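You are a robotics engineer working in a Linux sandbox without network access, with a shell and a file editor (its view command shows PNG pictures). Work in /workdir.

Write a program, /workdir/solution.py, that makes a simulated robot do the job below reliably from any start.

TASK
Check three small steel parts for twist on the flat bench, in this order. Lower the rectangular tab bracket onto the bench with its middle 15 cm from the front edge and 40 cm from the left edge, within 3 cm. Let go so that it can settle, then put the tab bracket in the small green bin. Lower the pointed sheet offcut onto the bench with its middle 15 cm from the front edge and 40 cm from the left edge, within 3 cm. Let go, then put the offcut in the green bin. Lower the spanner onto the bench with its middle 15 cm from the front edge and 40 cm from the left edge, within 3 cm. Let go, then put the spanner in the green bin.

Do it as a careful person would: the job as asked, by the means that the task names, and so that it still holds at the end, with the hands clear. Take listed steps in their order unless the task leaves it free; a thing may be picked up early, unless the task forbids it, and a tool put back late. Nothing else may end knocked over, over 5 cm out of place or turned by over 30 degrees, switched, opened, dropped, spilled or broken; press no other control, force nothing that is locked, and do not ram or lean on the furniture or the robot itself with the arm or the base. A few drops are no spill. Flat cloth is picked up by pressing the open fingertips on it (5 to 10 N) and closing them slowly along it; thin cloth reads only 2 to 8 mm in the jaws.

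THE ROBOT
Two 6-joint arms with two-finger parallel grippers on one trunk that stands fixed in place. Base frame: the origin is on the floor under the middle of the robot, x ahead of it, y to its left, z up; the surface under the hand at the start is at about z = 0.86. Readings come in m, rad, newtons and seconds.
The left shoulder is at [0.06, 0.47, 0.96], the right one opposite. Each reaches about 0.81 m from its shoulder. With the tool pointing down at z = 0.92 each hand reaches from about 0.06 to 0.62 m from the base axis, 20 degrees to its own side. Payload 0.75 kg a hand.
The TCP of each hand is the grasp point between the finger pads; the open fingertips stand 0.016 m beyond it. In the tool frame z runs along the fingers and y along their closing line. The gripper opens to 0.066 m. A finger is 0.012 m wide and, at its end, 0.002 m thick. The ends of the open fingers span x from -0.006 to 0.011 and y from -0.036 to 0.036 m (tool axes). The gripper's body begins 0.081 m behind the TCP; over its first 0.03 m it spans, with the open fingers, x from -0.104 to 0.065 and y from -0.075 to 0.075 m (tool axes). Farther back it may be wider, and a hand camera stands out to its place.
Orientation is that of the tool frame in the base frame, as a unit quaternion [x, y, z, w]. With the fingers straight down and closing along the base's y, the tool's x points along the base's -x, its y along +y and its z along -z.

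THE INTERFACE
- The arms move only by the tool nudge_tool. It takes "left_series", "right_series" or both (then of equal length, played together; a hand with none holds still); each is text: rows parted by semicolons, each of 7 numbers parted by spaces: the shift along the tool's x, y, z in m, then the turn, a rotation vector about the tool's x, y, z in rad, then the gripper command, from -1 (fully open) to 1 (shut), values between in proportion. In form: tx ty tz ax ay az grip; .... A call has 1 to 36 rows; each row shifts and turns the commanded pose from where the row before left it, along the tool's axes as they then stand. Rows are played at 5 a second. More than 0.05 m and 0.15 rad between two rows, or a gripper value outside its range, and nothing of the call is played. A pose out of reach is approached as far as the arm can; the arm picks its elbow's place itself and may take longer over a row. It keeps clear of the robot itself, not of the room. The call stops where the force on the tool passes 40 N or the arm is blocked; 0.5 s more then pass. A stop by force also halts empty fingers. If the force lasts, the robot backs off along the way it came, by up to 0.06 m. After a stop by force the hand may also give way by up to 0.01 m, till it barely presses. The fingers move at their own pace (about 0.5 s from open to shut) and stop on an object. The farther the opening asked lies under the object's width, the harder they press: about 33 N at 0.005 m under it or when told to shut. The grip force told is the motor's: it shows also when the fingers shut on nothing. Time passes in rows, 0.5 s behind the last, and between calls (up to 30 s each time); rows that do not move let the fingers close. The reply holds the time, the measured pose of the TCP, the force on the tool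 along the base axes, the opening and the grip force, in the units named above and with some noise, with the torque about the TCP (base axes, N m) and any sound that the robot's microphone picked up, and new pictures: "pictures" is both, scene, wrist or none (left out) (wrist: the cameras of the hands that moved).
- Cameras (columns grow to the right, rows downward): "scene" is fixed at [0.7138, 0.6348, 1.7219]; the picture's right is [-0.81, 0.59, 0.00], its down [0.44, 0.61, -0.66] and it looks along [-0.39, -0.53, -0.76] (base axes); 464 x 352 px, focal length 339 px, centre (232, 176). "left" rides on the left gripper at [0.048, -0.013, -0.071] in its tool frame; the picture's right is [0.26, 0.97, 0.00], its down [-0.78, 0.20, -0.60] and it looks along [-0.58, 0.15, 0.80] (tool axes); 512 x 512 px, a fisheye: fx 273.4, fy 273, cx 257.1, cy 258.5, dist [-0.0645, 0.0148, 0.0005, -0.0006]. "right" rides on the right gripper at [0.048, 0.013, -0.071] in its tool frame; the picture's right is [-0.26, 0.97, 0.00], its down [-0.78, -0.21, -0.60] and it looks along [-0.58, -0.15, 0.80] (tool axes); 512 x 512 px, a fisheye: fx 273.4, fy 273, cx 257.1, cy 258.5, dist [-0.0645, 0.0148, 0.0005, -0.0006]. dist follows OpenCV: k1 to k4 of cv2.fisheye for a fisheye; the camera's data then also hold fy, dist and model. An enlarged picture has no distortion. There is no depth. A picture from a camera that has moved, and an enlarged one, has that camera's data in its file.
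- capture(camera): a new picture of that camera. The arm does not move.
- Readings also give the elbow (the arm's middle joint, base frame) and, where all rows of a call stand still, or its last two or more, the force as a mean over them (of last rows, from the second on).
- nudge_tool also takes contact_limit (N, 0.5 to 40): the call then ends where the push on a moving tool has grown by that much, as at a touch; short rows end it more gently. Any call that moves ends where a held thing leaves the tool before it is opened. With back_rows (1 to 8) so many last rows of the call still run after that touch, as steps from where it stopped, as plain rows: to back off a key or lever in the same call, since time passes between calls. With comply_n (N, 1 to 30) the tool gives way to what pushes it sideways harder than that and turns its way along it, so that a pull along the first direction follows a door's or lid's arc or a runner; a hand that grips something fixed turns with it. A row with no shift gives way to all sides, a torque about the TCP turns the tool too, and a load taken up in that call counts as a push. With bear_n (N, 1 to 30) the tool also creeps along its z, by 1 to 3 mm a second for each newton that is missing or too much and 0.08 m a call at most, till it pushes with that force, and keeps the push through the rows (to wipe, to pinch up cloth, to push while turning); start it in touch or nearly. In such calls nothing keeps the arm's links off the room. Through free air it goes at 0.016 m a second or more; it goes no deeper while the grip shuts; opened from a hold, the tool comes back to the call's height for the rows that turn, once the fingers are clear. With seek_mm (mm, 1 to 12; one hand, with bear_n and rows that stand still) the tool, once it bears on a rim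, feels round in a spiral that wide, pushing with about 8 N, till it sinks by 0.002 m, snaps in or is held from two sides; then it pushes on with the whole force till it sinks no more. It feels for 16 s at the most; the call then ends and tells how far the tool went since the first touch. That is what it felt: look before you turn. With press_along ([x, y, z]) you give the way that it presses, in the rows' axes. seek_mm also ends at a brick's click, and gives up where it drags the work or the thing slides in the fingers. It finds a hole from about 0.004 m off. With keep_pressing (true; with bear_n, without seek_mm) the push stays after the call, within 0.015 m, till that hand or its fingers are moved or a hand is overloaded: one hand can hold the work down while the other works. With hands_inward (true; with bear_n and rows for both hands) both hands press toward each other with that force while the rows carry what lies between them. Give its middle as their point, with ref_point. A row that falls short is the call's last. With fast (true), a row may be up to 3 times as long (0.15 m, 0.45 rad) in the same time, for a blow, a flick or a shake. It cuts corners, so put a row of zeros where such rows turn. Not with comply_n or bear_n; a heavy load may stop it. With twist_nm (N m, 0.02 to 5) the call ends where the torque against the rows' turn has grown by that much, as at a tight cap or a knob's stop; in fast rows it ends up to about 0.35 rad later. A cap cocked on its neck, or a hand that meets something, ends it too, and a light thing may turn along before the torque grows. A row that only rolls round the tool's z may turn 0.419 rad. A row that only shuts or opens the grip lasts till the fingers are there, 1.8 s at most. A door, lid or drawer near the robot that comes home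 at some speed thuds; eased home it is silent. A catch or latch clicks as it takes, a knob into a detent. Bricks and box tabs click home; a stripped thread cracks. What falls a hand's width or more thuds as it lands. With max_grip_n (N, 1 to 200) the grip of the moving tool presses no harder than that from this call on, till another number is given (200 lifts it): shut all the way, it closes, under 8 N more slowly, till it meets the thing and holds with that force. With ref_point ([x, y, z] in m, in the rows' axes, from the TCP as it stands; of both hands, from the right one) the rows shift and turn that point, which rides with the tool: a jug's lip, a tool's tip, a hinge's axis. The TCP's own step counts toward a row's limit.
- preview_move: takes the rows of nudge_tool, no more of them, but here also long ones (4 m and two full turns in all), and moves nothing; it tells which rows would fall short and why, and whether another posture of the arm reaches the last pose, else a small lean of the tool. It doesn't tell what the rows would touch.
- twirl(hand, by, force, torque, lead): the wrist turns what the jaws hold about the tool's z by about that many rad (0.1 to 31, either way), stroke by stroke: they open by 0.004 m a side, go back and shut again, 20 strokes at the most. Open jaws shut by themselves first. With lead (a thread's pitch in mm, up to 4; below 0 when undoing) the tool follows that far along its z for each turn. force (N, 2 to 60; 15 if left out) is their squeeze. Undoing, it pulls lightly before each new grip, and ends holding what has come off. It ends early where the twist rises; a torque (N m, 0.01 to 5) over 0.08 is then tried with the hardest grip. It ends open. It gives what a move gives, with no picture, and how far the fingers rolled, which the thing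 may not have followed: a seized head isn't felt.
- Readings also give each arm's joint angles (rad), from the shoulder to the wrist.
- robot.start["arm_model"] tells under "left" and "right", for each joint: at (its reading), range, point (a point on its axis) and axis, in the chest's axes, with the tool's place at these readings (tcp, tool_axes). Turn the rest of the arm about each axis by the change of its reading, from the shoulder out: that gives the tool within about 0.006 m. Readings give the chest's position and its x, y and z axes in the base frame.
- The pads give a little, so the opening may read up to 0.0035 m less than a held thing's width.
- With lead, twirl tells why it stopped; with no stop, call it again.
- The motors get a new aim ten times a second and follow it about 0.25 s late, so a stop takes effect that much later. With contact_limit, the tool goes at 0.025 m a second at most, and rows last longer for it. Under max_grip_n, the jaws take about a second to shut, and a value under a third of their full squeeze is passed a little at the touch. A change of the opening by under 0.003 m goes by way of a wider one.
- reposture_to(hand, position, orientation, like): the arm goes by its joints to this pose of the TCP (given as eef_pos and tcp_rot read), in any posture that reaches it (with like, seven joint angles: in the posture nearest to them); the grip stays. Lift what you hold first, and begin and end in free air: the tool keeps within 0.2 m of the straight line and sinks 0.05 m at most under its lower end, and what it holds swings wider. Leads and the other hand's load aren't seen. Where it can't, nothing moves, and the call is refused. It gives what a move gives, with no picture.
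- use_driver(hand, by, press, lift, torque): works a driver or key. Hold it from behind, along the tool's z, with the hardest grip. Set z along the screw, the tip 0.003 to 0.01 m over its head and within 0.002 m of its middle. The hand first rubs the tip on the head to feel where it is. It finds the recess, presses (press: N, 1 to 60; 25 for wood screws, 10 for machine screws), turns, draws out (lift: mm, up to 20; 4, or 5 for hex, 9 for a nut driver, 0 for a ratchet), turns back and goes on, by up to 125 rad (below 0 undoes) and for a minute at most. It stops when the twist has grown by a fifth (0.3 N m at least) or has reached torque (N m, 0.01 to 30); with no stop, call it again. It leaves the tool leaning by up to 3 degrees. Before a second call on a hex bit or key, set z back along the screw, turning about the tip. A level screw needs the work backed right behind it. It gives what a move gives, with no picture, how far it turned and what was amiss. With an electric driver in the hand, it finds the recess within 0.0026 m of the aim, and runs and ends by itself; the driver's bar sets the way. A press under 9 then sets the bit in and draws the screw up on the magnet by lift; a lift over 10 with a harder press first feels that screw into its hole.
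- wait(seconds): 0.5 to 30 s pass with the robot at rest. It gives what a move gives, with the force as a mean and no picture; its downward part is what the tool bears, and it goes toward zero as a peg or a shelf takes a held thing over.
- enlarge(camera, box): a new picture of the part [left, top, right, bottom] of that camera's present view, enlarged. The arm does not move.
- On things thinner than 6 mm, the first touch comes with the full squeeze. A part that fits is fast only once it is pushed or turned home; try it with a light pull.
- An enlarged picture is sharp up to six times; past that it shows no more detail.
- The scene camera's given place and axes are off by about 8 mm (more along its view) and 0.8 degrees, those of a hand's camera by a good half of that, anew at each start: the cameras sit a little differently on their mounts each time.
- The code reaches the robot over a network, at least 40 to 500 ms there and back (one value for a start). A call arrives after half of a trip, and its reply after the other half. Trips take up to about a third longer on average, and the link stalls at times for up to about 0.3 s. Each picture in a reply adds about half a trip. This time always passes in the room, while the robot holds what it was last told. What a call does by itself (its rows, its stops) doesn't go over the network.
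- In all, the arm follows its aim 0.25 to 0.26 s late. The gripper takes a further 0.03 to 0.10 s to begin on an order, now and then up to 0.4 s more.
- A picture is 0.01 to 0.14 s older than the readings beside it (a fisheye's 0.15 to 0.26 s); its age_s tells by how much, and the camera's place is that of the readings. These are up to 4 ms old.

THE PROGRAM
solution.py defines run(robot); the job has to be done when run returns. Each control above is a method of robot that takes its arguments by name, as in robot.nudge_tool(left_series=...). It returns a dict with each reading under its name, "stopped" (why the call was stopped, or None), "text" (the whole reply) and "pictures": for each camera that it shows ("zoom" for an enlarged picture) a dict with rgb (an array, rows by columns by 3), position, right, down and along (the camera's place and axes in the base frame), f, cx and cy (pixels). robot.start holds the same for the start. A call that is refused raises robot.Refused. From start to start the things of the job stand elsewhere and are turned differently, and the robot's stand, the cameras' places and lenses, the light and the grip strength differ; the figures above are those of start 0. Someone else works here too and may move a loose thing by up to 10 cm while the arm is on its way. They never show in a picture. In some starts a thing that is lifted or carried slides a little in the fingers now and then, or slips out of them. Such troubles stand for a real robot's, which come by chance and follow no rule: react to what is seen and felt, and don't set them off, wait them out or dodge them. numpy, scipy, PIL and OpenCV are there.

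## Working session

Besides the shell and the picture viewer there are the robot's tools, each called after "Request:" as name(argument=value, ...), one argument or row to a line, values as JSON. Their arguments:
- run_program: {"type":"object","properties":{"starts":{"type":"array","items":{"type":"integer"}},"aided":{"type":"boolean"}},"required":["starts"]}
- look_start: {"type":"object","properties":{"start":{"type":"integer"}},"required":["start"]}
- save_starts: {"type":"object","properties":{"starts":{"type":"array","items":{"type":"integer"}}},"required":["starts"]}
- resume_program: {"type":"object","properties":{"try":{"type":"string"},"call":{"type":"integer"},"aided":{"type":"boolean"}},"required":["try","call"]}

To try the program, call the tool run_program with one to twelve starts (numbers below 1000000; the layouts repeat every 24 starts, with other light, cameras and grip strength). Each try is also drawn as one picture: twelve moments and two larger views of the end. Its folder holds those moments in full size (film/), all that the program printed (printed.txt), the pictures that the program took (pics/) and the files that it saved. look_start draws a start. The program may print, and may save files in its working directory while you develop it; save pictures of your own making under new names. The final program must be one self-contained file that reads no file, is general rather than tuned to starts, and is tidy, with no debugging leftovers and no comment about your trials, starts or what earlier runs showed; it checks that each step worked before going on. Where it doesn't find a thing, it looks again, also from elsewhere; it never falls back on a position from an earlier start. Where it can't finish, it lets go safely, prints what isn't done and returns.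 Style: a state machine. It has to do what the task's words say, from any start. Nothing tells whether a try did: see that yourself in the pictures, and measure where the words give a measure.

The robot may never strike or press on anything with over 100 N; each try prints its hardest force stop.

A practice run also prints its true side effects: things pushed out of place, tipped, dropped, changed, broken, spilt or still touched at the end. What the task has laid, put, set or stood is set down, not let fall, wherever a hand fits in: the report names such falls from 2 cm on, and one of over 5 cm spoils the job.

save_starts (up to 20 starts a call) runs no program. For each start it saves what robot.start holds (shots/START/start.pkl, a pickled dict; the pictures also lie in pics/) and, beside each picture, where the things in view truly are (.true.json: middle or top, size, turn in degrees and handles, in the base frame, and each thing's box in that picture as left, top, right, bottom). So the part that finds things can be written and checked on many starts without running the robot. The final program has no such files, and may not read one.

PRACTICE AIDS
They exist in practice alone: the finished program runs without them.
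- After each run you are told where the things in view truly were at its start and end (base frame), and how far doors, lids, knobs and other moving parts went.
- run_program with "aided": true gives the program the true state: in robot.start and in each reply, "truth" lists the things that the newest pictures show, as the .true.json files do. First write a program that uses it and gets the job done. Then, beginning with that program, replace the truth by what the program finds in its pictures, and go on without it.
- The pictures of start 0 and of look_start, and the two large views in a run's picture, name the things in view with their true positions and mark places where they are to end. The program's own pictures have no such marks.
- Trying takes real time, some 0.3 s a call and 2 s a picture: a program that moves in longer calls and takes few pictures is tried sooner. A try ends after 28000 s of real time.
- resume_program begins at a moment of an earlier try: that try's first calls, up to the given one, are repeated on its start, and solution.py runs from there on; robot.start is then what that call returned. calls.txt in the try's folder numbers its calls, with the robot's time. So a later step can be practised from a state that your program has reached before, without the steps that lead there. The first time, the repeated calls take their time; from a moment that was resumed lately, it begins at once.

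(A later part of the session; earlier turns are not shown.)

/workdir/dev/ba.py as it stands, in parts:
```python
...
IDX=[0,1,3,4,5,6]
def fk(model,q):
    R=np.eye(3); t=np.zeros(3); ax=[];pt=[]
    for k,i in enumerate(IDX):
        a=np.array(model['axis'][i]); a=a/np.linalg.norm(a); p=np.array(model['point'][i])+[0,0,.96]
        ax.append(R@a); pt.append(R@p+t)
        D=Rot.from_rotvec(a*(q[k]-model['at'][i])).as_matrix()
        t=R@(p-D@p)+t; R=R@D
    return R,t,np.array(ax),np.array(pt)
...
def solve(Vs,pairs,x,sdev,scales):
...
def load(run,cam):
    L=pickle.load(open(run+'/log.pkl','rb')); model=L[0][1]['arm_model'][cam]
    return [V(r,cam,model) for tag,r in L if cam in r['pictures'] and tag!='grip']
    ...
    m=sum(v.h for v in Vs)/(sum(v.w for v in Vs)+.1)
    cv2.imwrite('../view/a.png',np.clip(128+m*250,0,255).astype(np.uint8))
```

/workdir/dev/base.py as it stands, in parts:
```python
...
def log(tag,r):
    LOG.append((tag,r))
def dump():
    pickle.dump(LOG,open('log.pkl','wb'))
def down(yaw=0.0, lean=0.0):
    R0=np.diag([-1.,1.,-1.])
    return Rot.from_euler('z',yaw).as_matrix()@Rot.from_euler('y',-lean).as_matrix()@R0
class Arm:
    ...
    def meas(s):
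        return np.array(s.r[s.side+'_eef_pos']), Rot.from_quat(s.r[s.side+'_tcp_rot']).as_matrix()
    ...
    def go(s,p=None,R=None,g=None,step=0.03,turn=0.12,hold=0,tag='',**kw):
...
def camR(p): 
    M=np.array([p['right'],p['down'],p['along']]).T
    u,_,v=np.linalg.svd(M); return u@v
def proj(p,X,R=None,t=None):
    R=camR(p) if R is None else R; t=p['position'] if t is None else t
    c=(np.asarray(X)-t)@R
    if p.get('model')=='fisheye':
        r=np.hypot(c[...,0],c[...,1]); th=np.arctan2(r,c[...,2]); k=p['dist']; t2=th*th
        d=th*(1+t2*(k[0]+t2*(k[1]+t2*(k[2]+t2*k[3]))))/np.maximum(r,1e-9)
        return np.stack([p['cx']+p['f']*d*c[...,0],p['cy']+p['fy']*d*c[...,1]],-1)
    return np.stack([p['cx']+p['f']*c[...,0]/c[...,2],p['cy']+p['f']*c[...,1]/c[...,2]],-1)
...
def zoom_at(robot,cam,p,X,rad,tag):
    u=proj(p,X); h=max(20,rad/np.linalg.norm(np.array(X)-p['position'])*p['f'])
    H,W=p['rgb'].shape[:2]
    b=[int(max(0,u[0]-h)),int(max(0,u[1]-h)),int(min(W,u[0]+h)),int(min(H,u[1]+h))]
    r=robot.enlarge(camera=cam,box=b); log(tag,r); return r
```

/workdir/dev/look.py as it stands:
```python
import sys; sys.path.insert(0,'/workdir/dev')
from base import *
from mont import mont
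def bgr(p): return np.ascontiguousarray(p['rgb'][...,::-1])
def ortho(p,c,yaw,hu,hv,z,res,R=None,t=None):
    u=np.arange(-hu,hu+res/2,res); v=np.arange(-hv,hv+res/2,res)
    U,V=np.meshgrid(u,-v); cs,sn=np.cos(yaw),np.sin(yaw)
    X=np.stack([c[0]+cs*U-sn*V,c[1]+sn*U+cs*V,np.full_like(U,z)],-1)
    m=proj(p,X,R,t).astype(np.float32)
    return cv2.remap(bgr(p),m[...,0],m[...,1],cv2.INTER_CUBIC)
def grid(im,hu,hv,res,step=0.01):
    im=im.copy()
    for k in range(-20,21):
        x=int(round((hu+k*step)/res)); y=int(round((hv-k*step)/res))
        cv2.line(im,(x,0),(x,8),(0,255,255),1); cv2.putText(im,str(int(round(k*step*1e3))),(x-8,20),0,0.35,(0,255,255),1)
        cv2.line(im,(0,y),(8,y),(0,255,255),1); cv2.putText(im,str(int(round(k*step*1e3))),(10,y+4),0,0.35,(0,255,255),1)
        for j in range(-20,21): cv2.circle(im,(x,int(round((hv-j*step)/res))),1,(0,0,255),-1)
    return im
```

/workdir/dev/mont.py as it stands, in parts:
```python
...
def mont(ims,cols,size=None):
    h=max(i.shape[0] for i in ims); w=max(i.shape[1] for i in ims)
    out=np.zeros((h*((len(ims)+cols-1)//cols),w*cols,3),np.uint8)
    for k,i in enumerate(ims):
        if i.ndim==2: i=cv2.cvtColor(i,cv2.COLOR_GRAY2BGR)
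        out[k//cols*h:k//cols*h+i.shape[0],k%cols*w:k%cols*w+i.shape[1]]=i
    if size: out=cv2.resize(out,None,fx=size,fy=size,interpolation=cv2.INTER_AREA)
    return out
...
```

```bash
cd /workdir/dev; cat > m5.py <<'EOF'
from ba import *
def pose(model,q):
    R,t,ax,pt=fk(model,q); A=np.array(model['tool_axes']).T; u,_,v=np.linalg.svd(A)
    return R@u@v,R@(np.array(model['tcp'])+[0,0,.96])+t,ax,pt
def ik(model,q,p,R):
    q=q.copy()
    for _ in range(30):
        Rq,pq,ax,pt=pose(model,q); J=np.r_[ax.T,np.cross(ax,pq-pt).T]
        q+=np.linalg.solve(J.T@J+1e-6*np.eye(6),J.T@np.r_[Rot.from_matrix(R@Rq.T).as_rotvec(),p-pq])
    return q
if __name__=='__main__':
  V=[(.33,.40,1.12,0,0),(.33,.15,1.10,0,0),(.40,.32,1.05,-90,0),(.38,.20,1.05,-90,0),(.38,.2,1.05,-45,0),(.36,.12,1.05,90,0),(.36,.3,1.05,90,0),(.36,.3,1.05,45,0),
       (.42,.3,1.05,135,0),(.30,.3,1.02,0,0),(.44,.21,1.0,-35,20),(.44,.21,.96,-90,0),(.44,.21,1.0,-90,0),(.44,.21,.96,-90,0),(.40,.0,1.02,-55,20),(.40,-.05,1.02,-55,30),(.40,.1,1.02,-55,-10),
       (.36,.35,.97,-90,0),(.36,.35,1.05,-90,0),(.5,.4,1.0,-90,0),(.33,.40,1.12,0,0)]
  for s in (4,10):
    L=pickle.load(open('../runs/005_start%d/log.pkl'%s,'rb')); m=L[0][1]['arm_model']['left']; q0=np.array(L[0][1]['left_joint angles'])[IDX]
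    for (x,y,z,yaw,lean),(tag,r) in zip(V,L[1:]):
        q=np.array(r['left_joint angles'])[IDX]; qc=ik(m,q,np.array([x,y,z]),down(np.radians(yaw),np.radians(lean)))
        Rq,pq,ax,pt=pose(m,q); J=np.r_[ax.T,np.cross(ax,pq-pt).T]; tau=J.T@np.r_[r['left_torque'],r['left_contact_force']]
        f=lambda a,fm:' '.join(fm%v for v in a)
        print('move',f((q-q0)*1e3,'%5.0f'),'| lag',f((qc-q)*1e3,'%4.0f'),'| tau',f(-tau,'%5.2f'),'| fk',f((pq-r['left_eef_pos'])*1e3,'%4.1f')); q0=q
    print()
EOF
python3 m5.py
```

```text
move  -391  -100    75     3    22  -393 | lag   -1  -14   -2   -3    9    2 | tau -0.34  0.48  4.53 -0.26  2.86 -0.01 | fk -0.4  0.1 -0.2
move   605   457  -494    -3    30   608 | lag   10    2   -2    1   -0   10 | tau  0.12 -1.98 -5.92  0.05 -3.51  0.01 | fk  0.3  0.3 -0.1
move  -445  -162   410     2  -230 -2014 | lag    1  -20    0   -3    1   -1 | tau -0.15  0.85  5.10 -0.12  2.94 -0.05 | fk -0.2  0.0 -0.0
move   287   141  -209    -2    47   284 | lag   -1    1   -5   -1    6    1 | tau  0.43 -2.14 -5.84  0.09 -3.08  0.02 | fk -0.5 -0.1  0.2
move     0     2    -2    -2     0   780 | lag   -1   -1   -3    2    6    6 | tau  0.32 -1.28 -3.25  0.09 -1.64  0.04 | fk -0.1 -0.2 -0.2
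move   162   149  -222    -3    73  2526 | lag   -2   11  -17    5    7   -3 | tau  0.65 -2.77 -6.61  0.18 -3.94  0.06 | fk -0.1 -0.3 -0.3
move  -349  -386   531     5  -131  -349 | lag    0  -15    9    1   -6   -1 | tau -0.27  0.35  3.73 -0.11  2.54 -0.05 | fk  0.1  0.0 -0.5
move     0    -2     3     3    -3  -784 | lag    0  -13    5   -2   -2   -2 | tau -0.44  0.72  4.95 -0.14  2.68 -0.01 | fk  0.2  0.3  0.2
move   -75   159  -206     2    36  1487 | lag    1    6   -9   -5    3    8 | tau -0.24 -1.68 -5.59 -0.02 -2.93  0.06 | fk  0.6  0.0 -0.1
move   173  -312   475    -3  -150 -2173 | lag    3  -15    3   -2    0   -1 | tau  0.51  0.37  4.83  0.32  2.68 -0.03 | fk -0.4 -0.2 -0.3
move   -14   312  -274     0  -387  -625 | lag   -1    9   -5    3  -15   -6 | tau -0.65 -1.74 -5.79 -0.21 -3.56 -0.04 | fk  0.0  0.1  0.3
move    -6   248  -256     1   347  -954 | lag    7    6  -10   -4    3   -8 | tau  0.41 -1.69 -6.00  0.04 -3.53 -0.12 | fk  0.2  0.6 -0.6
move     0     0  -107     0   122     0 | lag    7  -13   -9   -4    5   -8 | tau  0.43 -2.99 -5.03  0.08 -2.23 -0.02 | fk  0.1  1.1 -0.1
move     2     5    89     0  -120    -2 | lag    5    1    8   -4    1   -6 | tau  0.18  2.77  2.79 -0.03  0.50 -0.05 | fk  0.1 -0.0 -0.1
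move   349   204  -482    -1   -60   946 | lag   -1   -5    5    4   -1    0 | tau -0.11 -3.57 -7.63 -0.10 -5.56  0.04 | fk -0.1 -0.3  0.0
move    56    40   -26   -35  -178    64 | lag   -2   -2    6   12  -15   -4 | tau  0.78 -2.69 -6.82  0.05 -5.58 -0.02 | fk  0.3 -0.1  1.2
move  -160   126  -307    12   863  -176 | lag   -4   -4   10   -3   -3   -1 | tau -0.46 -3.15 -6.08 -0.28 -5.37 -0.03 | fk -0.3  0.1  0.6
move  -454  -799  1388    21  -746 -1054 | lag   -5  -19    9   -1   -5   -5 | tau -0.47  0.13  4.58 -0.20  2.62 -0.01 | fk -0.1  0.0 -0.3
move    -6   -42  -212     0   264    -5 | lag    1  -25    2   -1   -2   -1 | tau -0.45 -2.60 -2.55 -0.18  0.28 -0.04 | fk  0.1  0.4 -0.2
move  -221   398  -366     3   -47  -222 | lag   -1    1  -11   -4    1   -1 | tau -0.17 -1.94 -6.00  0.02 -3.89 -0.00 | fk -0.3  0.2 -0.5
move    85  -538   265     6   272  1656 | lag   10  -14    0   -9    7    9 | tau  0.26 -0.04  4.02  0.12  2.95  0.04 | fk -0.2  0.1  0.1

move  -120   -26     2     0    35  -119 | lag   -4  -23    7   -2   -0   -5 | tau -0.51 -0.58  2.05 -0.28  2.15 -0.02 | fk  0.1 -0.1 -0.0
move   612   448  -485    -4    21   608 | lag    1    2   -2    3   -1    3 | tau  0.08 -1.65 -5.22 -0.09 -3.08  0.08 | fk  0.2  0.3  0.6
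move  -452  -160   408     0  -225 -2020 | lag   -1  -22    2    1   -4   -2 | tau -0.22  0.64  4.98 -0.29  2.80 -0.05 | fk -0.0  0.4 -0.0
move   283   138  -206    -1    45   281 | lag    1    2   -6    2    3    2 | tau  0.23 -1.62 -5.17  0.03 -2.76  0.06 | fk  0.1  0.0 -0.1
move     2     1    -5     0     4   779 | lag   -1    1   -1    3   -1    9 | tau  0.09  0.63  0.33  0.18 -0.45  0.03 | fk -0.3 -0.7  0.6
move   158   156  -227     0    70  2518 | lag    2    6  -10    4    3    8 | tau  0.51 -1.86 -5.22  0.18 -3.58  0.01 | fk  0.5  0.7  0.4
move  -331  -375   536     0  -135  -324 | lag  -13  -31   11    4   -6  -14 | tau -0.36  0.17  4.64 -0.14  2.69 -0.06 | fk -0.0  0.0 -0.1
move   -11    -6     4     1     0  -791 | lag   -3  -25    7    3   -6   -9 | tau -0.25 -0.25  3.00 -0.23  2.02 -0.01 | fk -0.1  0.1  0.3
move   -73   149  -212     0    35  1485 | lag   -4    4   -3    2    1    3 | tau -0.56 -0.95 -4.22 -0.35 -2.39  0.03 | fk  0.4  0.2  0.3
move   168  -308   480     2  -148 -2178 | lag    3  -21    6    1   -4   -1 | tau  0.33  0.01  4.44  0.32  2.46 -0.02 | fk -0.2 -0.2  0.5
move    -7   311  -268     0  -400  -621 | lag   -8    4   -9    5   -6  -10 | tau  0.01 -0.95 -4.69  0.12 -3.18  0.04 | fk -0.2 -0.3  0.1
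move    -9   245  -262     2   356  -960 | lag    3    4   -9   -3    3   -6 | tau -0.00 -1.86 -5.73 -0.16 -3.22 -0.07 | fk -0.4  0.1 -0.1
move     2     1  -110    -2   126     0 | lag    1  -16   -4   -1    1   -6 | tau  0.41 -2.60 -4.13  0.10 -1.67 -0.02 | fk  0.1 -0.1 -0.0
move     0     2    91     0  -115     0 | lag    1    1   10   -1   -8   -6 | tau  0.60  2.52  2.09  0.13  0.07 -0.05 | fk -0.1  0.1 -0.2
move   340   192  -449     3   -79   942 | lag    3    7  -25    3    9    4 | tau  0.39 -2.52 -6.36  0.06 -5.01  0.03 | fk  0.2 -0.0 -0.3
move    58    45   -28   -27  -185    58 | lag    1    5  -22    3    2    6 | tau  0.64 -1.85 -5.98  0.11 -5.09  0.00 | fk -0.7 -0.4  0.9
move  -156   128  -316    -2   873  -164 | lag   -5    1   -9    2    4   -4 | tau  0.13 -2.46 -4.96 -0.12 -4.38  0.05 | fk -0.6 -0.1  0.3
move  -454  -784  1377    21  -751 -1049 | lag   -6  -28    1    4    7  -13 | tau -0.72 -0.05  3.74 -0.30  2.23 -0.00 | fk -0.1  0.1  0.3
move    -7   -54  -204     0   264    -5 | lag    1  -23  -14    4   10   -8 | tau -0.47 -2.38 -1.92 -0.21  0.63 -0.05 | fk -0.1  0.4  0.0
move  -221   398  -386     2   -39  -231 | lag   -1    3   -7    2    5    1 | tau -0.65 -1.50 -5.48 -0.15 -3.24 -0.03 | fk  0.0 -0.5  0.4
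move    87  -532   266     5   271  1657 | lag    7  -18    3   -2   12   10 | tau  0.41 -0.04  3.93  0.39  2.97  0.01 | fk  0.2  0.1 -0.1
```

```bash
cd /workdir; cat > dev/e4.py <<'EOF'
def run(robot):
    log('start',robot.start)
    a=Arm(robot,'left')
    sc=robot.start['pictures']['scene']
    p=np.array([.58,.25,.97]); v=p+[-.05,0,.04]-sc['position']; v/=np.linalg.norm(v)
    z=np.array([0,0,-1.]); z=z-v*(v@z); z/=np.linalg.norm(z)
    for roll,g in ((0,-1),(0,0.6),(90,0.6),(-90,0.6)):
        R=np.array([v,np.cross(z,v),z]).T@Rot.from_euler('z',roll,degrees=True).as_matrix()
        a.go(p+[0,0,.01],R,g=g,tag='pose',hold=2)
        zoom_at(robot,'scene',sc,p-.07*z,0.13,'sz_hand')
    a.go([.44,.21,1.0],down(0),g=0.2,tag='a')
    for tgt,yaw in (([.45,.2,.92],0),([.5,.3,.92],-1.5),([.42,.2,.92],1.0)):
        tgt=np.array(tgt); R=down(yaw)
        a.go(tgt+[0,0,.04],R,tag='above')
        a.go(tgt,tag='down',step=.02)
        for k in range(4):
            mp,mR=a.meas(); a.go(a.p+tgt-mp,R@mR.T@a.R,tag='fix')
            mp,mR=a.meas(); print('     left',((mp-tgt)*1e3).round(1),np.degrees(Rot.from_matrix(mR@R.T).as_rotvec()).round(2))
        a.go(a.p-[0,0,.03],tag='low',step=.01)
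        for k in range(8):
            a.go(a.p-[0,0,.004],tag='step',hold=0); print('     z',a.meas()[0])
        a.go(a.p+[0,0,.05],tag='up')
        a.go(a.p-[0,0,.03],tag='dn')
        a.go(a.p-[0,0,.03],tag='touch',step=.004,contact_limit=4); print('     z',a.meas()[0])
        a.p,a.R=a.meas()
        a.go(tag='zero',hold=2)
        a.go(a.p+[0,0,.03],tag='up')
        a.go(a.p-[0,0,.025],tag='dn')
        a.go(tag='bear',hold=8,bear_n=4); print('     z',a.meas()[0]); print(a.r['text'].split('\n')[-3:])
        a.p,a.R=a.meas()
        a.go(a.p+[0,0,.03],tag='up')
    dump()
EOF
cat dev/base.py dev/e4.py > solution.py
```

```text
(no output)
```

Request:
run_program(
  starts=[3],
  aided=true,
)

```text
start 3: the program ran to its end; ended at 94 s after 78 calls; force stops 0; side effects: none; picture: runs/006_start3/film.png
truly, at the start (base frame, m): steel tab bracket middle [0.413, 0.293, 0.871], turned -90.0 degrees; steel work bench middle [0.7, -0.6, 0.43], turned -90.0 degrees; small green bin middle [0.433, -0.058, 0.89], turned -25.0 degrees; steel offcut middle [0.403, 0.123, 0.866], turned -90.0 degrees; spanner middle [0.481, 0.442, 0.864], turned -90.0 degrees
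truly, at the end (base frame, m): steel tab bracket middle [0.413, 0.293, 0.871], turned -90.0 degrees; steel work bench middle [0.7, -0.6, 0.43], turned -90.0 degrees; small green bin middle [0.433, -0.058, 0.89], turned -25.0 degrees; steel offcut middle [0.403, 0.123, 0.866], turned -90.0 degrees; spanner middle [0.481, 0.442, 0.864], turned -90.0 degrees; steel cross member middle [0.665, -0.165, 0.879], turned -88.0 degrees
] rot [0.  0.2 0.1] F [3.3, -2.8, 6.4] w 0.0261 0.0 None
     z [0.4191 0.1983 0.8901]
step t 79.2 cmd [0.421  0.1991 0.8867] err mm [-1.5 -0.9 -0.6] rot [0.  0.2 0.1] F [3.5, -2.7, 5.5] w 0.0261 0.0 None
     z [0.4195 0.1982 0.8861]
step t 80.0 cmd [0.421  0.1991 0.8827] err mm [-1.3 -1.1 -0.6] rot [0.  0.2 0.1] F [2.4, -1.8, 6.1] w 0.0261 0.0 None
     z [0.4197 0.198  0.8821]
step t 81.0 cmd [0.421  0.1991 0.8787] err mm [-1.5 -0.8 -0.6] rot [0.1 0.3 0.1] F [2.3, -2.2, 4.9] w 0.0261 0.0 None
     z [0.4195 0.1983 0.8781]
step t 81.8 cmd [0.421  0.1991 0.8747] err mm [-1.3 -0.8  1. ] rot [ 0.   0.2 -0. ] F [2.9, -2.4, 11.7] w 0.0264 1.2 None
     z [0.4197 0.1983 0.8757]
step t 82.6 cmd [0.421  0.1991 0.8707] err mm [-1.  -0.8  5. ] rot [-0.2  0.  -0. ] F [7.0, -4.3, 18.0] w 0.027 2.7 None
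     z [0.42   0.1983 0.8757]
step t 83.4 cmd [0.421  0.1991 0.8667] err mm [-0.8 -0.9  9. ] rot [-0.3 -0.2 -0. ] F [2.6, -2.0, 22.5] w 0.0273 4.4 None
     z [0.4202 0.1982 0.8757]
step t 84.2 cmd [0.421  0.1991 0.8627] err mm [-0.3 -1.  13. ] rot [-0.3 -0.3 -0. ] F [2.2, -0.6, 27.2] w 0.0278 5.9 None
     z [0.4207 0.1981 0.8757]
up t 85.2 cmd [0.421  0.1991 0.9127] err mm [ -5.2   2.3 -24.1] rot [ 1.5  2.5 -0. ] F [-2.0, 0.1, -8.5] w 0.0261 0.0 None
dn t 86.1 cmd [0.421  0.1991 0.8827] err mm [-0.4 -1.  -2. ] rot [-0.   0.3  0.1] F [2.5, -2.3, 5.7] w 0.0261 0.1 None
touch t 87.5 cmd [0.421  0.1991 0.8527] err mm [-0.1 -0.8 23. ] rot [0.  0.4 0.1] F [-2.0, 2.1, -0.8] w 0.0258 0.1 stopped in row 4 (left hand): the force on the tool changed by as much as was asked; the commanded pose now lies on the row's line, as far along as the tool got
     z [0.4209 0.1983 0.8757]
zero t 88.7 cmd [0.4209 0.1983 0.8757] err mm [-1.7  1.   0. ] rot [ 0.2  0.4 -0. ] F [0.9, -0.5, -0.5] w 0.0261 0.1 None
up t 89.6 cmd [0.4209 0.1983 0.9057] err mm [ -4.3   3.  -13.3] rot [1.5 1.8 0. ] F [-1.7, 1.6, -8.3] w 0.0261 0.1 None
dn t 90.4 cmd [0.4209 0.1983 0.8807] err mm [-0.5 -0.7  5.4] rot [0. 0. 0.] F [4.0, -2.5, 3.6] w 0.0261 0.1 None
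bear t 92.8 cmd [0.4209 0.1983 0.8807] err mm [ 0.4 -1.  -5.1] rot [-0.1 -0.5  0. ] F [6.0, -3.4, 11.8] w 0.0267 2.1 None
     z [0.4213 0.1973 0.8756]
["left joints allow a turn about the tool's z of: [4.712, -1.396]", 'chest position: [-0.0003, 0.0, 0.9601]', 'chest axes: [[1.0, 0.0, 0.0003], [0.0, 1.0, 0.0], [-0.0003, 0.0, 1.0]]']
up t 93.8 cmd [0.4213 0.1973 0.9056] err mm [ -6.1   4.  -23.3] rot [ 1.7  2.2 -0.1] F [-1.2, 1.9, -8.7] w 0.0261 0.1 None
```

```bash
cd /workdir; head -64 runs/006_start3/printed.txt | cut -c1-135 | sed 's/cmd \[[^]]*\]//' ; cd dev; cat > m6.py <<'EOF'
from edge import *
L=pickle.load(open('../runs/006_start3/log.pkl','rb')); ims=[]
for tag,r in L:
    if tag!='sz_hand': continue
    p=r['pictures']['zoom']; R=Rot.from_quat(r['left_tcp_rot']).as_matrix(); t=np.array(r['left_eef_pos'])
    v=camR(p)[:,2]; ax=0 if abs(R[:,0]@v)<.5 else 1
    res=.0004; hu,hv=.12,.1
    U,V=np.meshgrid(np.arange(-hu,hu+res/2,res),-np.arange(-hv,hv+res/2,res))
    X=t+U[...,None]*R[:,ax]-(V[...,None]+.07)*R[:,2]; m=proj(p,X).astype(np.float32)
    im=cv2.remap(bgr(p),m[...,0],m[...,1],cv2.INTER_CUBIC); im=(255*(im/255.)**.7).astype(np.uint8)
    im=grid(im,hu,hv,res,.02); cv2.putText(im,'xy'[ax],(40,60),0,1,(0,255,255),2); ims.append(im)
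cv2.imwrite('../view/a.png',mont(ims,2))
EOF
python3 m6.py
```

```text
pose t 3.1  err mm [-1.   1.6  2.8] rot [-0.2 -0.3 -0.3] F [-4.6, 2.8, 3.5] w 0.0661 0.1 None
pose t 4.9  err mm [-0.8  1.6  1.8] rot [-0.1 -0.2 -0.1] F [-4.2, 2.7, 4.1] w 0.013 0.0 None
pose t 8.8  err mm [-1.4  1.   1.2] rot [ 0.1  0.1 -0.1] F [-8.1, 1.7, 2.5] w 0.013 0.2 None
pose t 15.3  err mm [-0.6 -0.6  2.2] rot [-0.1 -0.3 -0.1] F [-3.0, 1.3, 3.6] w 0.013 0.1 None
a t 18.4  err mm [-0.9  1.5  0.7] rot [ 0.  -0.2  0.6] F [-15.4, 11.8, -7.0] w 0.0261 0.1 None
above t 19.4  err mm [1.6 1.8 7.9] rot [-0.1 -0.6  0.5] F [3.8, -1.6, 7.0] w 0.0261 0.0 None
down t 20.6  err mm [1.4 0.1 6.8] rot [-0.1 -0.6  0.2] F [2.7, -1.9, 6.6] w 0.0261 0.1 None
fix t 21.4  err mm [2.1 0.4 5. ] rot [ 0.1 -0.6  0.1] F [-0.4, 2.2, 3.1] w 0.0261 0.1 None
     left [ 0.7  0.3 -1.8] [ 0.23  0.   -0.11]
fix t 22.1  err mm [2.2 0.4 2.1] rot [ 0.3 -0.5 -0.1] F [5.2, -2.6, 3.5] w 0.0261 0.1 None
     left [ 0.1  0.  -2.9] [ 0.23  0.11 -0.23]
fix t 22.9  err mm [ 1.6 -0.7 -1.1] rot [ 0.2 -0.1 -0.3] F [7.3, -5.8, 3.2] w 0.0261 0.1 None
     left [-0.6 -1.1 -3.2] [-0.11  0.34 -0.23]
fix t 23.7  err mm [ 0.5 -1.4 -4.5] rot [ 0.2  0.3 -0.2] F [5.6, -5.0, -0.5] w 0.0261 0.0 None
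     left [-1.1 -0.7 -3.4] [0.   0.46 0.11]
low t 25.1  err mm [ 1.3 -1.5  6.4] rot [-0.3 -0.5 -0.1] F [3.8, -1.9, 7.3] w 0.0261 0.2 None
step t 25.9  err mm [ 1.3 -1.6  6.2] rot [-0.3 -0.5 -0.1] F [2.7, -2.8, 6.2] w 0.0261 0.1 None
     z [0.4497 0.1991 0.8933]
step t 26.7  err mm [ 1.5 -1.9  5.8] rot [-0.3 -0.5 -0.1] F [2.8, -2.4, 5.6] w 0.0261 0.1 None
     z [0.4499 0.1988 0.8889]
step t 27.4  err mm [ 1.7 -1.7  6.7] rot [-0.3 -0.5 -0.1] F [3.1, -2.7, 5.8] w 0.0261 0.1 None
     z [0.4501 0.199  0.8858]
step t 28.2  err mm [ 1.8 -1.8  6.6] rot [-0.3 -0.5 -0.1] F [3.4, -3.5, 4.7] w 0.0261 0.0 None
     z [0.4502 0.1989 0.8817]
step t 29.0  err mm [ 1.6 -1.9  6.6] rot [-0.3 -0.5 -0.1] F [3.6, -3.5, 6.2] w 0.0261 0.0 None
     z [0.45   0.1988 0.8777]
step t 29.8  err mm [ 2.2 -1.9  9. ] rot [-0.3 -0.5  0. ] F [3.8, -3.8, 12.9] w 0.0264 0.4 None
     z [0.4506 0.1988 0.8761]
step t 30.6  err mm [ 2.4 -2.  13. ] rot [-0.3 -0.6  0. ] F [6.4, -4.8, 19.1] w 0.0264 1.2 None
     z [0.4508 0.1987 0.8761]
step t 31.3  err mm [ 2.3 -2.  17.1] rot [-0.7 -1.   0. ] F [3.8, -3.5, 23.1] w 0.0267 1.0 None
     z [0.4507 0.1987 0.8762]
up t 32.3  err mm [ -4.7   2.9 -18.5] rot [ 1.4  2.  -0. ] F [-0.4, 1.6, -9.0] w 0.0261 0.1 None
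dn t 33.3  err mm [ 0.7 -1.1  5.5] rot [-0.2 -0.5  0. ] F [2.7, -1.1, 5.9] w 0.0261 0.1 None
touch t 34.9  err mm [ 1.6 -1.6 27. ] rot [-0.2 -0.6  0. ] F [7.2, -4.6, 2.3] w 0.0261 0.0 stopped in row 5 (
     z [0.45   0.1991 0.8761]
zero t 36.0  err mm [-1.8  2.3  0.1] rot [ 0.7  0.7 -0.1] F [0.3, 0.3, -0.1] w 0.0261 0.0 None
up t 37.0  err mm [ -5.1   4.4 -15.3] rot [ 1.6  2.2 -0.1] F [-1.9, 1.8, -8.6] w 0.0261 0.0 None
dn t 37.8  err mm [-1.8  0.8  4.8] rot [0.5 0.3 0. ] F [7.2, -4.6, 4.1] w 0.0261 0.0 None
bear t 40.2  err mm [-1.1  0.2 -4.9] rot [ 0.1 -0.2  0. ] F [2.1, -1.1, 13.3] w 0.0264 0.9 None
     z [0.4489 0.1993 0.8762]
["left joints allow a turn about the tool's z of: [3.665, -2.443]", 'chest position: [-0.0004, 0.0, 0.9601]', 'chest axes: [[1.0, 0.0, 
up t 41.1  err mm [ -4.3   3.1 -22.8] rot [1.5 2.  0. ] F [-2.9, 3.0, -7.4] w 0.0261 0.2 None
above t 44.5  err mm [ -3.3  -0.2 -23.8] rot [ 0.8  2.7 -0.1] F [-3.5, 1.6, -8.5] w 0.0261 0.0 None
down t 45.9  err mm [ 0.2 -0.9 -2.7] rot [-0.   0.3 -0.2] F [3.3, -2.4, 6.7] w 0.0261 0.0 None
fix t 46.7  err mm [ 0.3 -1.2 -6. ] rot [ 0.1  0.7 -0.2] F [1.5, 0.1, 3.6] w 0.0261 0.1 None
     left [ 0.1 -0.3 -3.3] [0.07 0.41 0.08]
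fix t 47.5  err mm [ -1.2  -0.1 -13.1] rot [ 0.2  1.4 -0.1] F [1.0, -1.0, -1.2] w 0.0261 0.0 None
     left [-1.5  1.1 -7.1] [0.14 0.65 0.08]
fix t 48.3  err mm [ -3.4   2.2 -20.3] rot [ 0.7  2.1 -0.2] F [-0.6, 1.0, -7.1] w 0.0261 0.1 None
     left [-2.2  2.3 -7.2] [ 0.46  0.67 -0.08]
fix t 49.0  err mm [ -4.4   3.1 -25.1] rot [ 0.8  2.7 -0.1] F [-2.6, 1.5, -8.4] w 0.0261 0.1 None
     left [-1.   0.9 -4.8] [0.14 0.65 0.08]
low t 50.4  err mm [-0.9  1.6 -5.9] rot [ 0.1  0.6 -0.1] F [7.5, -1.8, 4.3] w 0.0261 0.0 None
step t 51.2  err mm [-0.4  1.3 -4.1] rot [-0.2  0.3 -0.1] F [4.9, -1.0, 5.4] w 0.0261 0.1 None
     z [0.503  0.2991 0.9022]
step t 52.1  err mm [-0.8  1.4 -2.2] rot [-0.2  0.2 -0.1] F [3.6, -0.6, 6.1] w 0.0261 0.0 None
     z [0.5026 0.2992 0.9001]
step t 52.9  err mm [-1.2  1.6 -2. ] rot [-0.2  0.2 -0.1] F [4.4, -1.1, 6.9] w 0.0261 0.0 None
     z [0.5022 0.2994 0.8963]
step t 53.7  err mm [-0.1  1.1 -2.2] rot [-0.2  0.2 -0.1] F [4.0, 0.0, 5.9] w 0.0261 0.0 None
     z [0.5033 0.2989 0.8921]
step t 54.5  err mm [-0.1  1.1 -1.8] rot [-0.2  0.2 -0.1] F [4.5, -1.0, 6.1] w 0.0261 0.2 None
     z [0.5033 0.2989 0.8885]Traceback (most recent call last):
  File "/workdir/dev/m6.py", line 5, in <module>
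    p=r['pictures']['zoom']; R=Rot.from_quat(r['left_tcp_rot']).as_matrix(); t=np.array(r['left_eef_pos'])
                                             ~^^^^^^^^^^^^^^^^
KeyError: 'left_tcp_rot'
```

View /workdir/view/a.png

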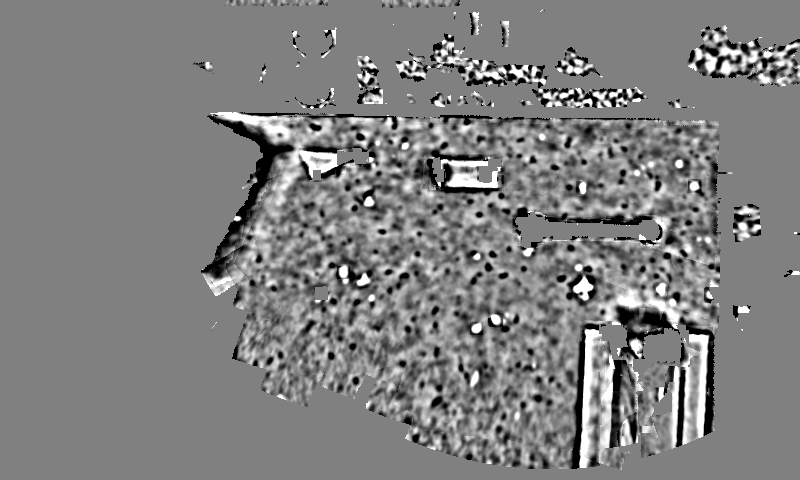

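```bash
cd /workdir; ls; ls dev runs; cat dev/base.py
```

```text
dev
pics
runs
shots
solution.py
start0
view
dev:
ba.py
base.py
boxfit.py
e1.py
e2.py
e3.py
e4.py
edge.py
look.py
m1.py
m2.py
m3.py
m4.py
m5.py
m6.py
mont.py

runs:
003_start0
004_start3
005_start10
005_start4
005_start7
006_start3
import numpy as np, cv2, pickle, math
from scipy.spatial.transform import Rotation as Rot
np.set_printoptions(precision=4, suppress=True, linewidth=160)
LOG=[]
def log(tag,r):
    LOG.append((tag,r))
def dump():
    pickle.dump(LOG,open('log.pkl','wb'))
def down(yaw=0.0, lean=0.0):
    R0=np.diag([-1.,1.,-1.])
    return Rot.from_euler('z',yaw).as_matrix()@Rot.from_euler('y',-lean).as_matrix()@R0
class Arm:
    def __init__(s,robot,side):
        s.robot=robot; s.side=side; s.r=robot.start
        s.p,s.R=s.meas(); s.g=-1.0
    def meas(s):
        return np.array(s.r[s.side+'_eef_pos']), Rot.from_quat(s.r[s.side+'_tcp_rot']).as_matrix()
    def rows(s,p,R,g,step=0.03,turn=0.12,hold=0):
        rv=Rot.from_matrix(s.R.T@R).as_rotvec()
        n=max(1,int(math.ceil(max(np.linalg.norm(p-s.p)/step,np.linalg.norm(rv)/turn))))
        out=[]; Rc=s.R.copy(); d=(p-s.p)/n; dR=Rot.from_rotvec(rv/n).as_matrix()
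        for i in range(n):
            out.append(list(Rc.T@d)+list(rv/n)+[g]); Rc=Rc@dR
        out+= [[0]*6+[g]]*hold
        return out
    def go(s,p=None,R=None,g=None,step=0.03,turn=0.12,hold=0,tag='',**kw):
        p=s.p if p is None else np.array(p,float); R=s.R if R is None else R; g=s.g if g is None else g
        rows=s.rows(p,R,g,step,turn,hold)
        while rows:
            part,rows=rows[:36],rows[36:]
            k=dict(kw)
            if rows: k.pop('pictures',None)
            s.r=s.robot.nudge_tool(**{s.side+'_series':'; '.join(' '.join('%.5f'%v for v in r) for r in part)},**k)
        s.p,s.R,s.g=p,R,g
        s.show(tag); log(tag,s.r)
        return s.r
    def show(s,tag=''):
        mp,mR=s.meas()
        print(tag,'t',s.r['time'],'cmd',s.p,'err mm',np.round((mp-s.p)*1e3,1),'rot',np.round(np.degrees(Rot.from_matrix(mR@s.R.T).as_rotvec()),1),'F',s.r[s.side+'_contact_force'],'w',s.r[s.side+'_gripper_width'],s.r[s.side+'_grip_force'],s.r['stopped'])
def camR(p): 
    M=np.array([p['right'],p['down'],p['along']]).T
    u,_,v=np.linalg.svd(M); return u@v
def proj(p,X,R=None,t=None):
    R=camR(p) if R is None else R; t=p['position'] if t is None else t
    c=(np.asarray(X)-t)@R
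    if p.get('model')=='fisheye':
        r=np.hypot(c[...,0],c[...,1]); th=np.arctan2(r,c[...,2]); k=p['dist']; t2=th*th
        d=th*(1+t2*(k[0]+t2*(k[1]+t2*(k[2]+t2*k[3]))))/np.maximum(r,1e-9)
        return np.stack([p['cx']+p['f']*d*c[...,0],p['cy']+p['fy']*d*c[...,1]],-1)
    return np.stack([p['cx']+p['f']*c[...,0]/c[...,2],p['cy']+p['f']*c[...,1]/c[...,2]],-1)
def truth(r,name):
    return [t for t in r['truth'] if name in t['name']][0]
def zoom_at(robot,cam,p,X,rad,tag):
    u=proj(p,X); h=max(20,rad/np.linalg.norm(np.array(X)-p['position'])*p['f'])
    H,W=p['rgb'].shape[:2]
    b=[int(max(0,u[0]-h)),int(max(0,u[1]-h)),int(min(W,u[0]+h)),int(min(H,u[1]+h))]
    r=robot.enlarge(camera=cam,box=b); log(tag,r); return r
```

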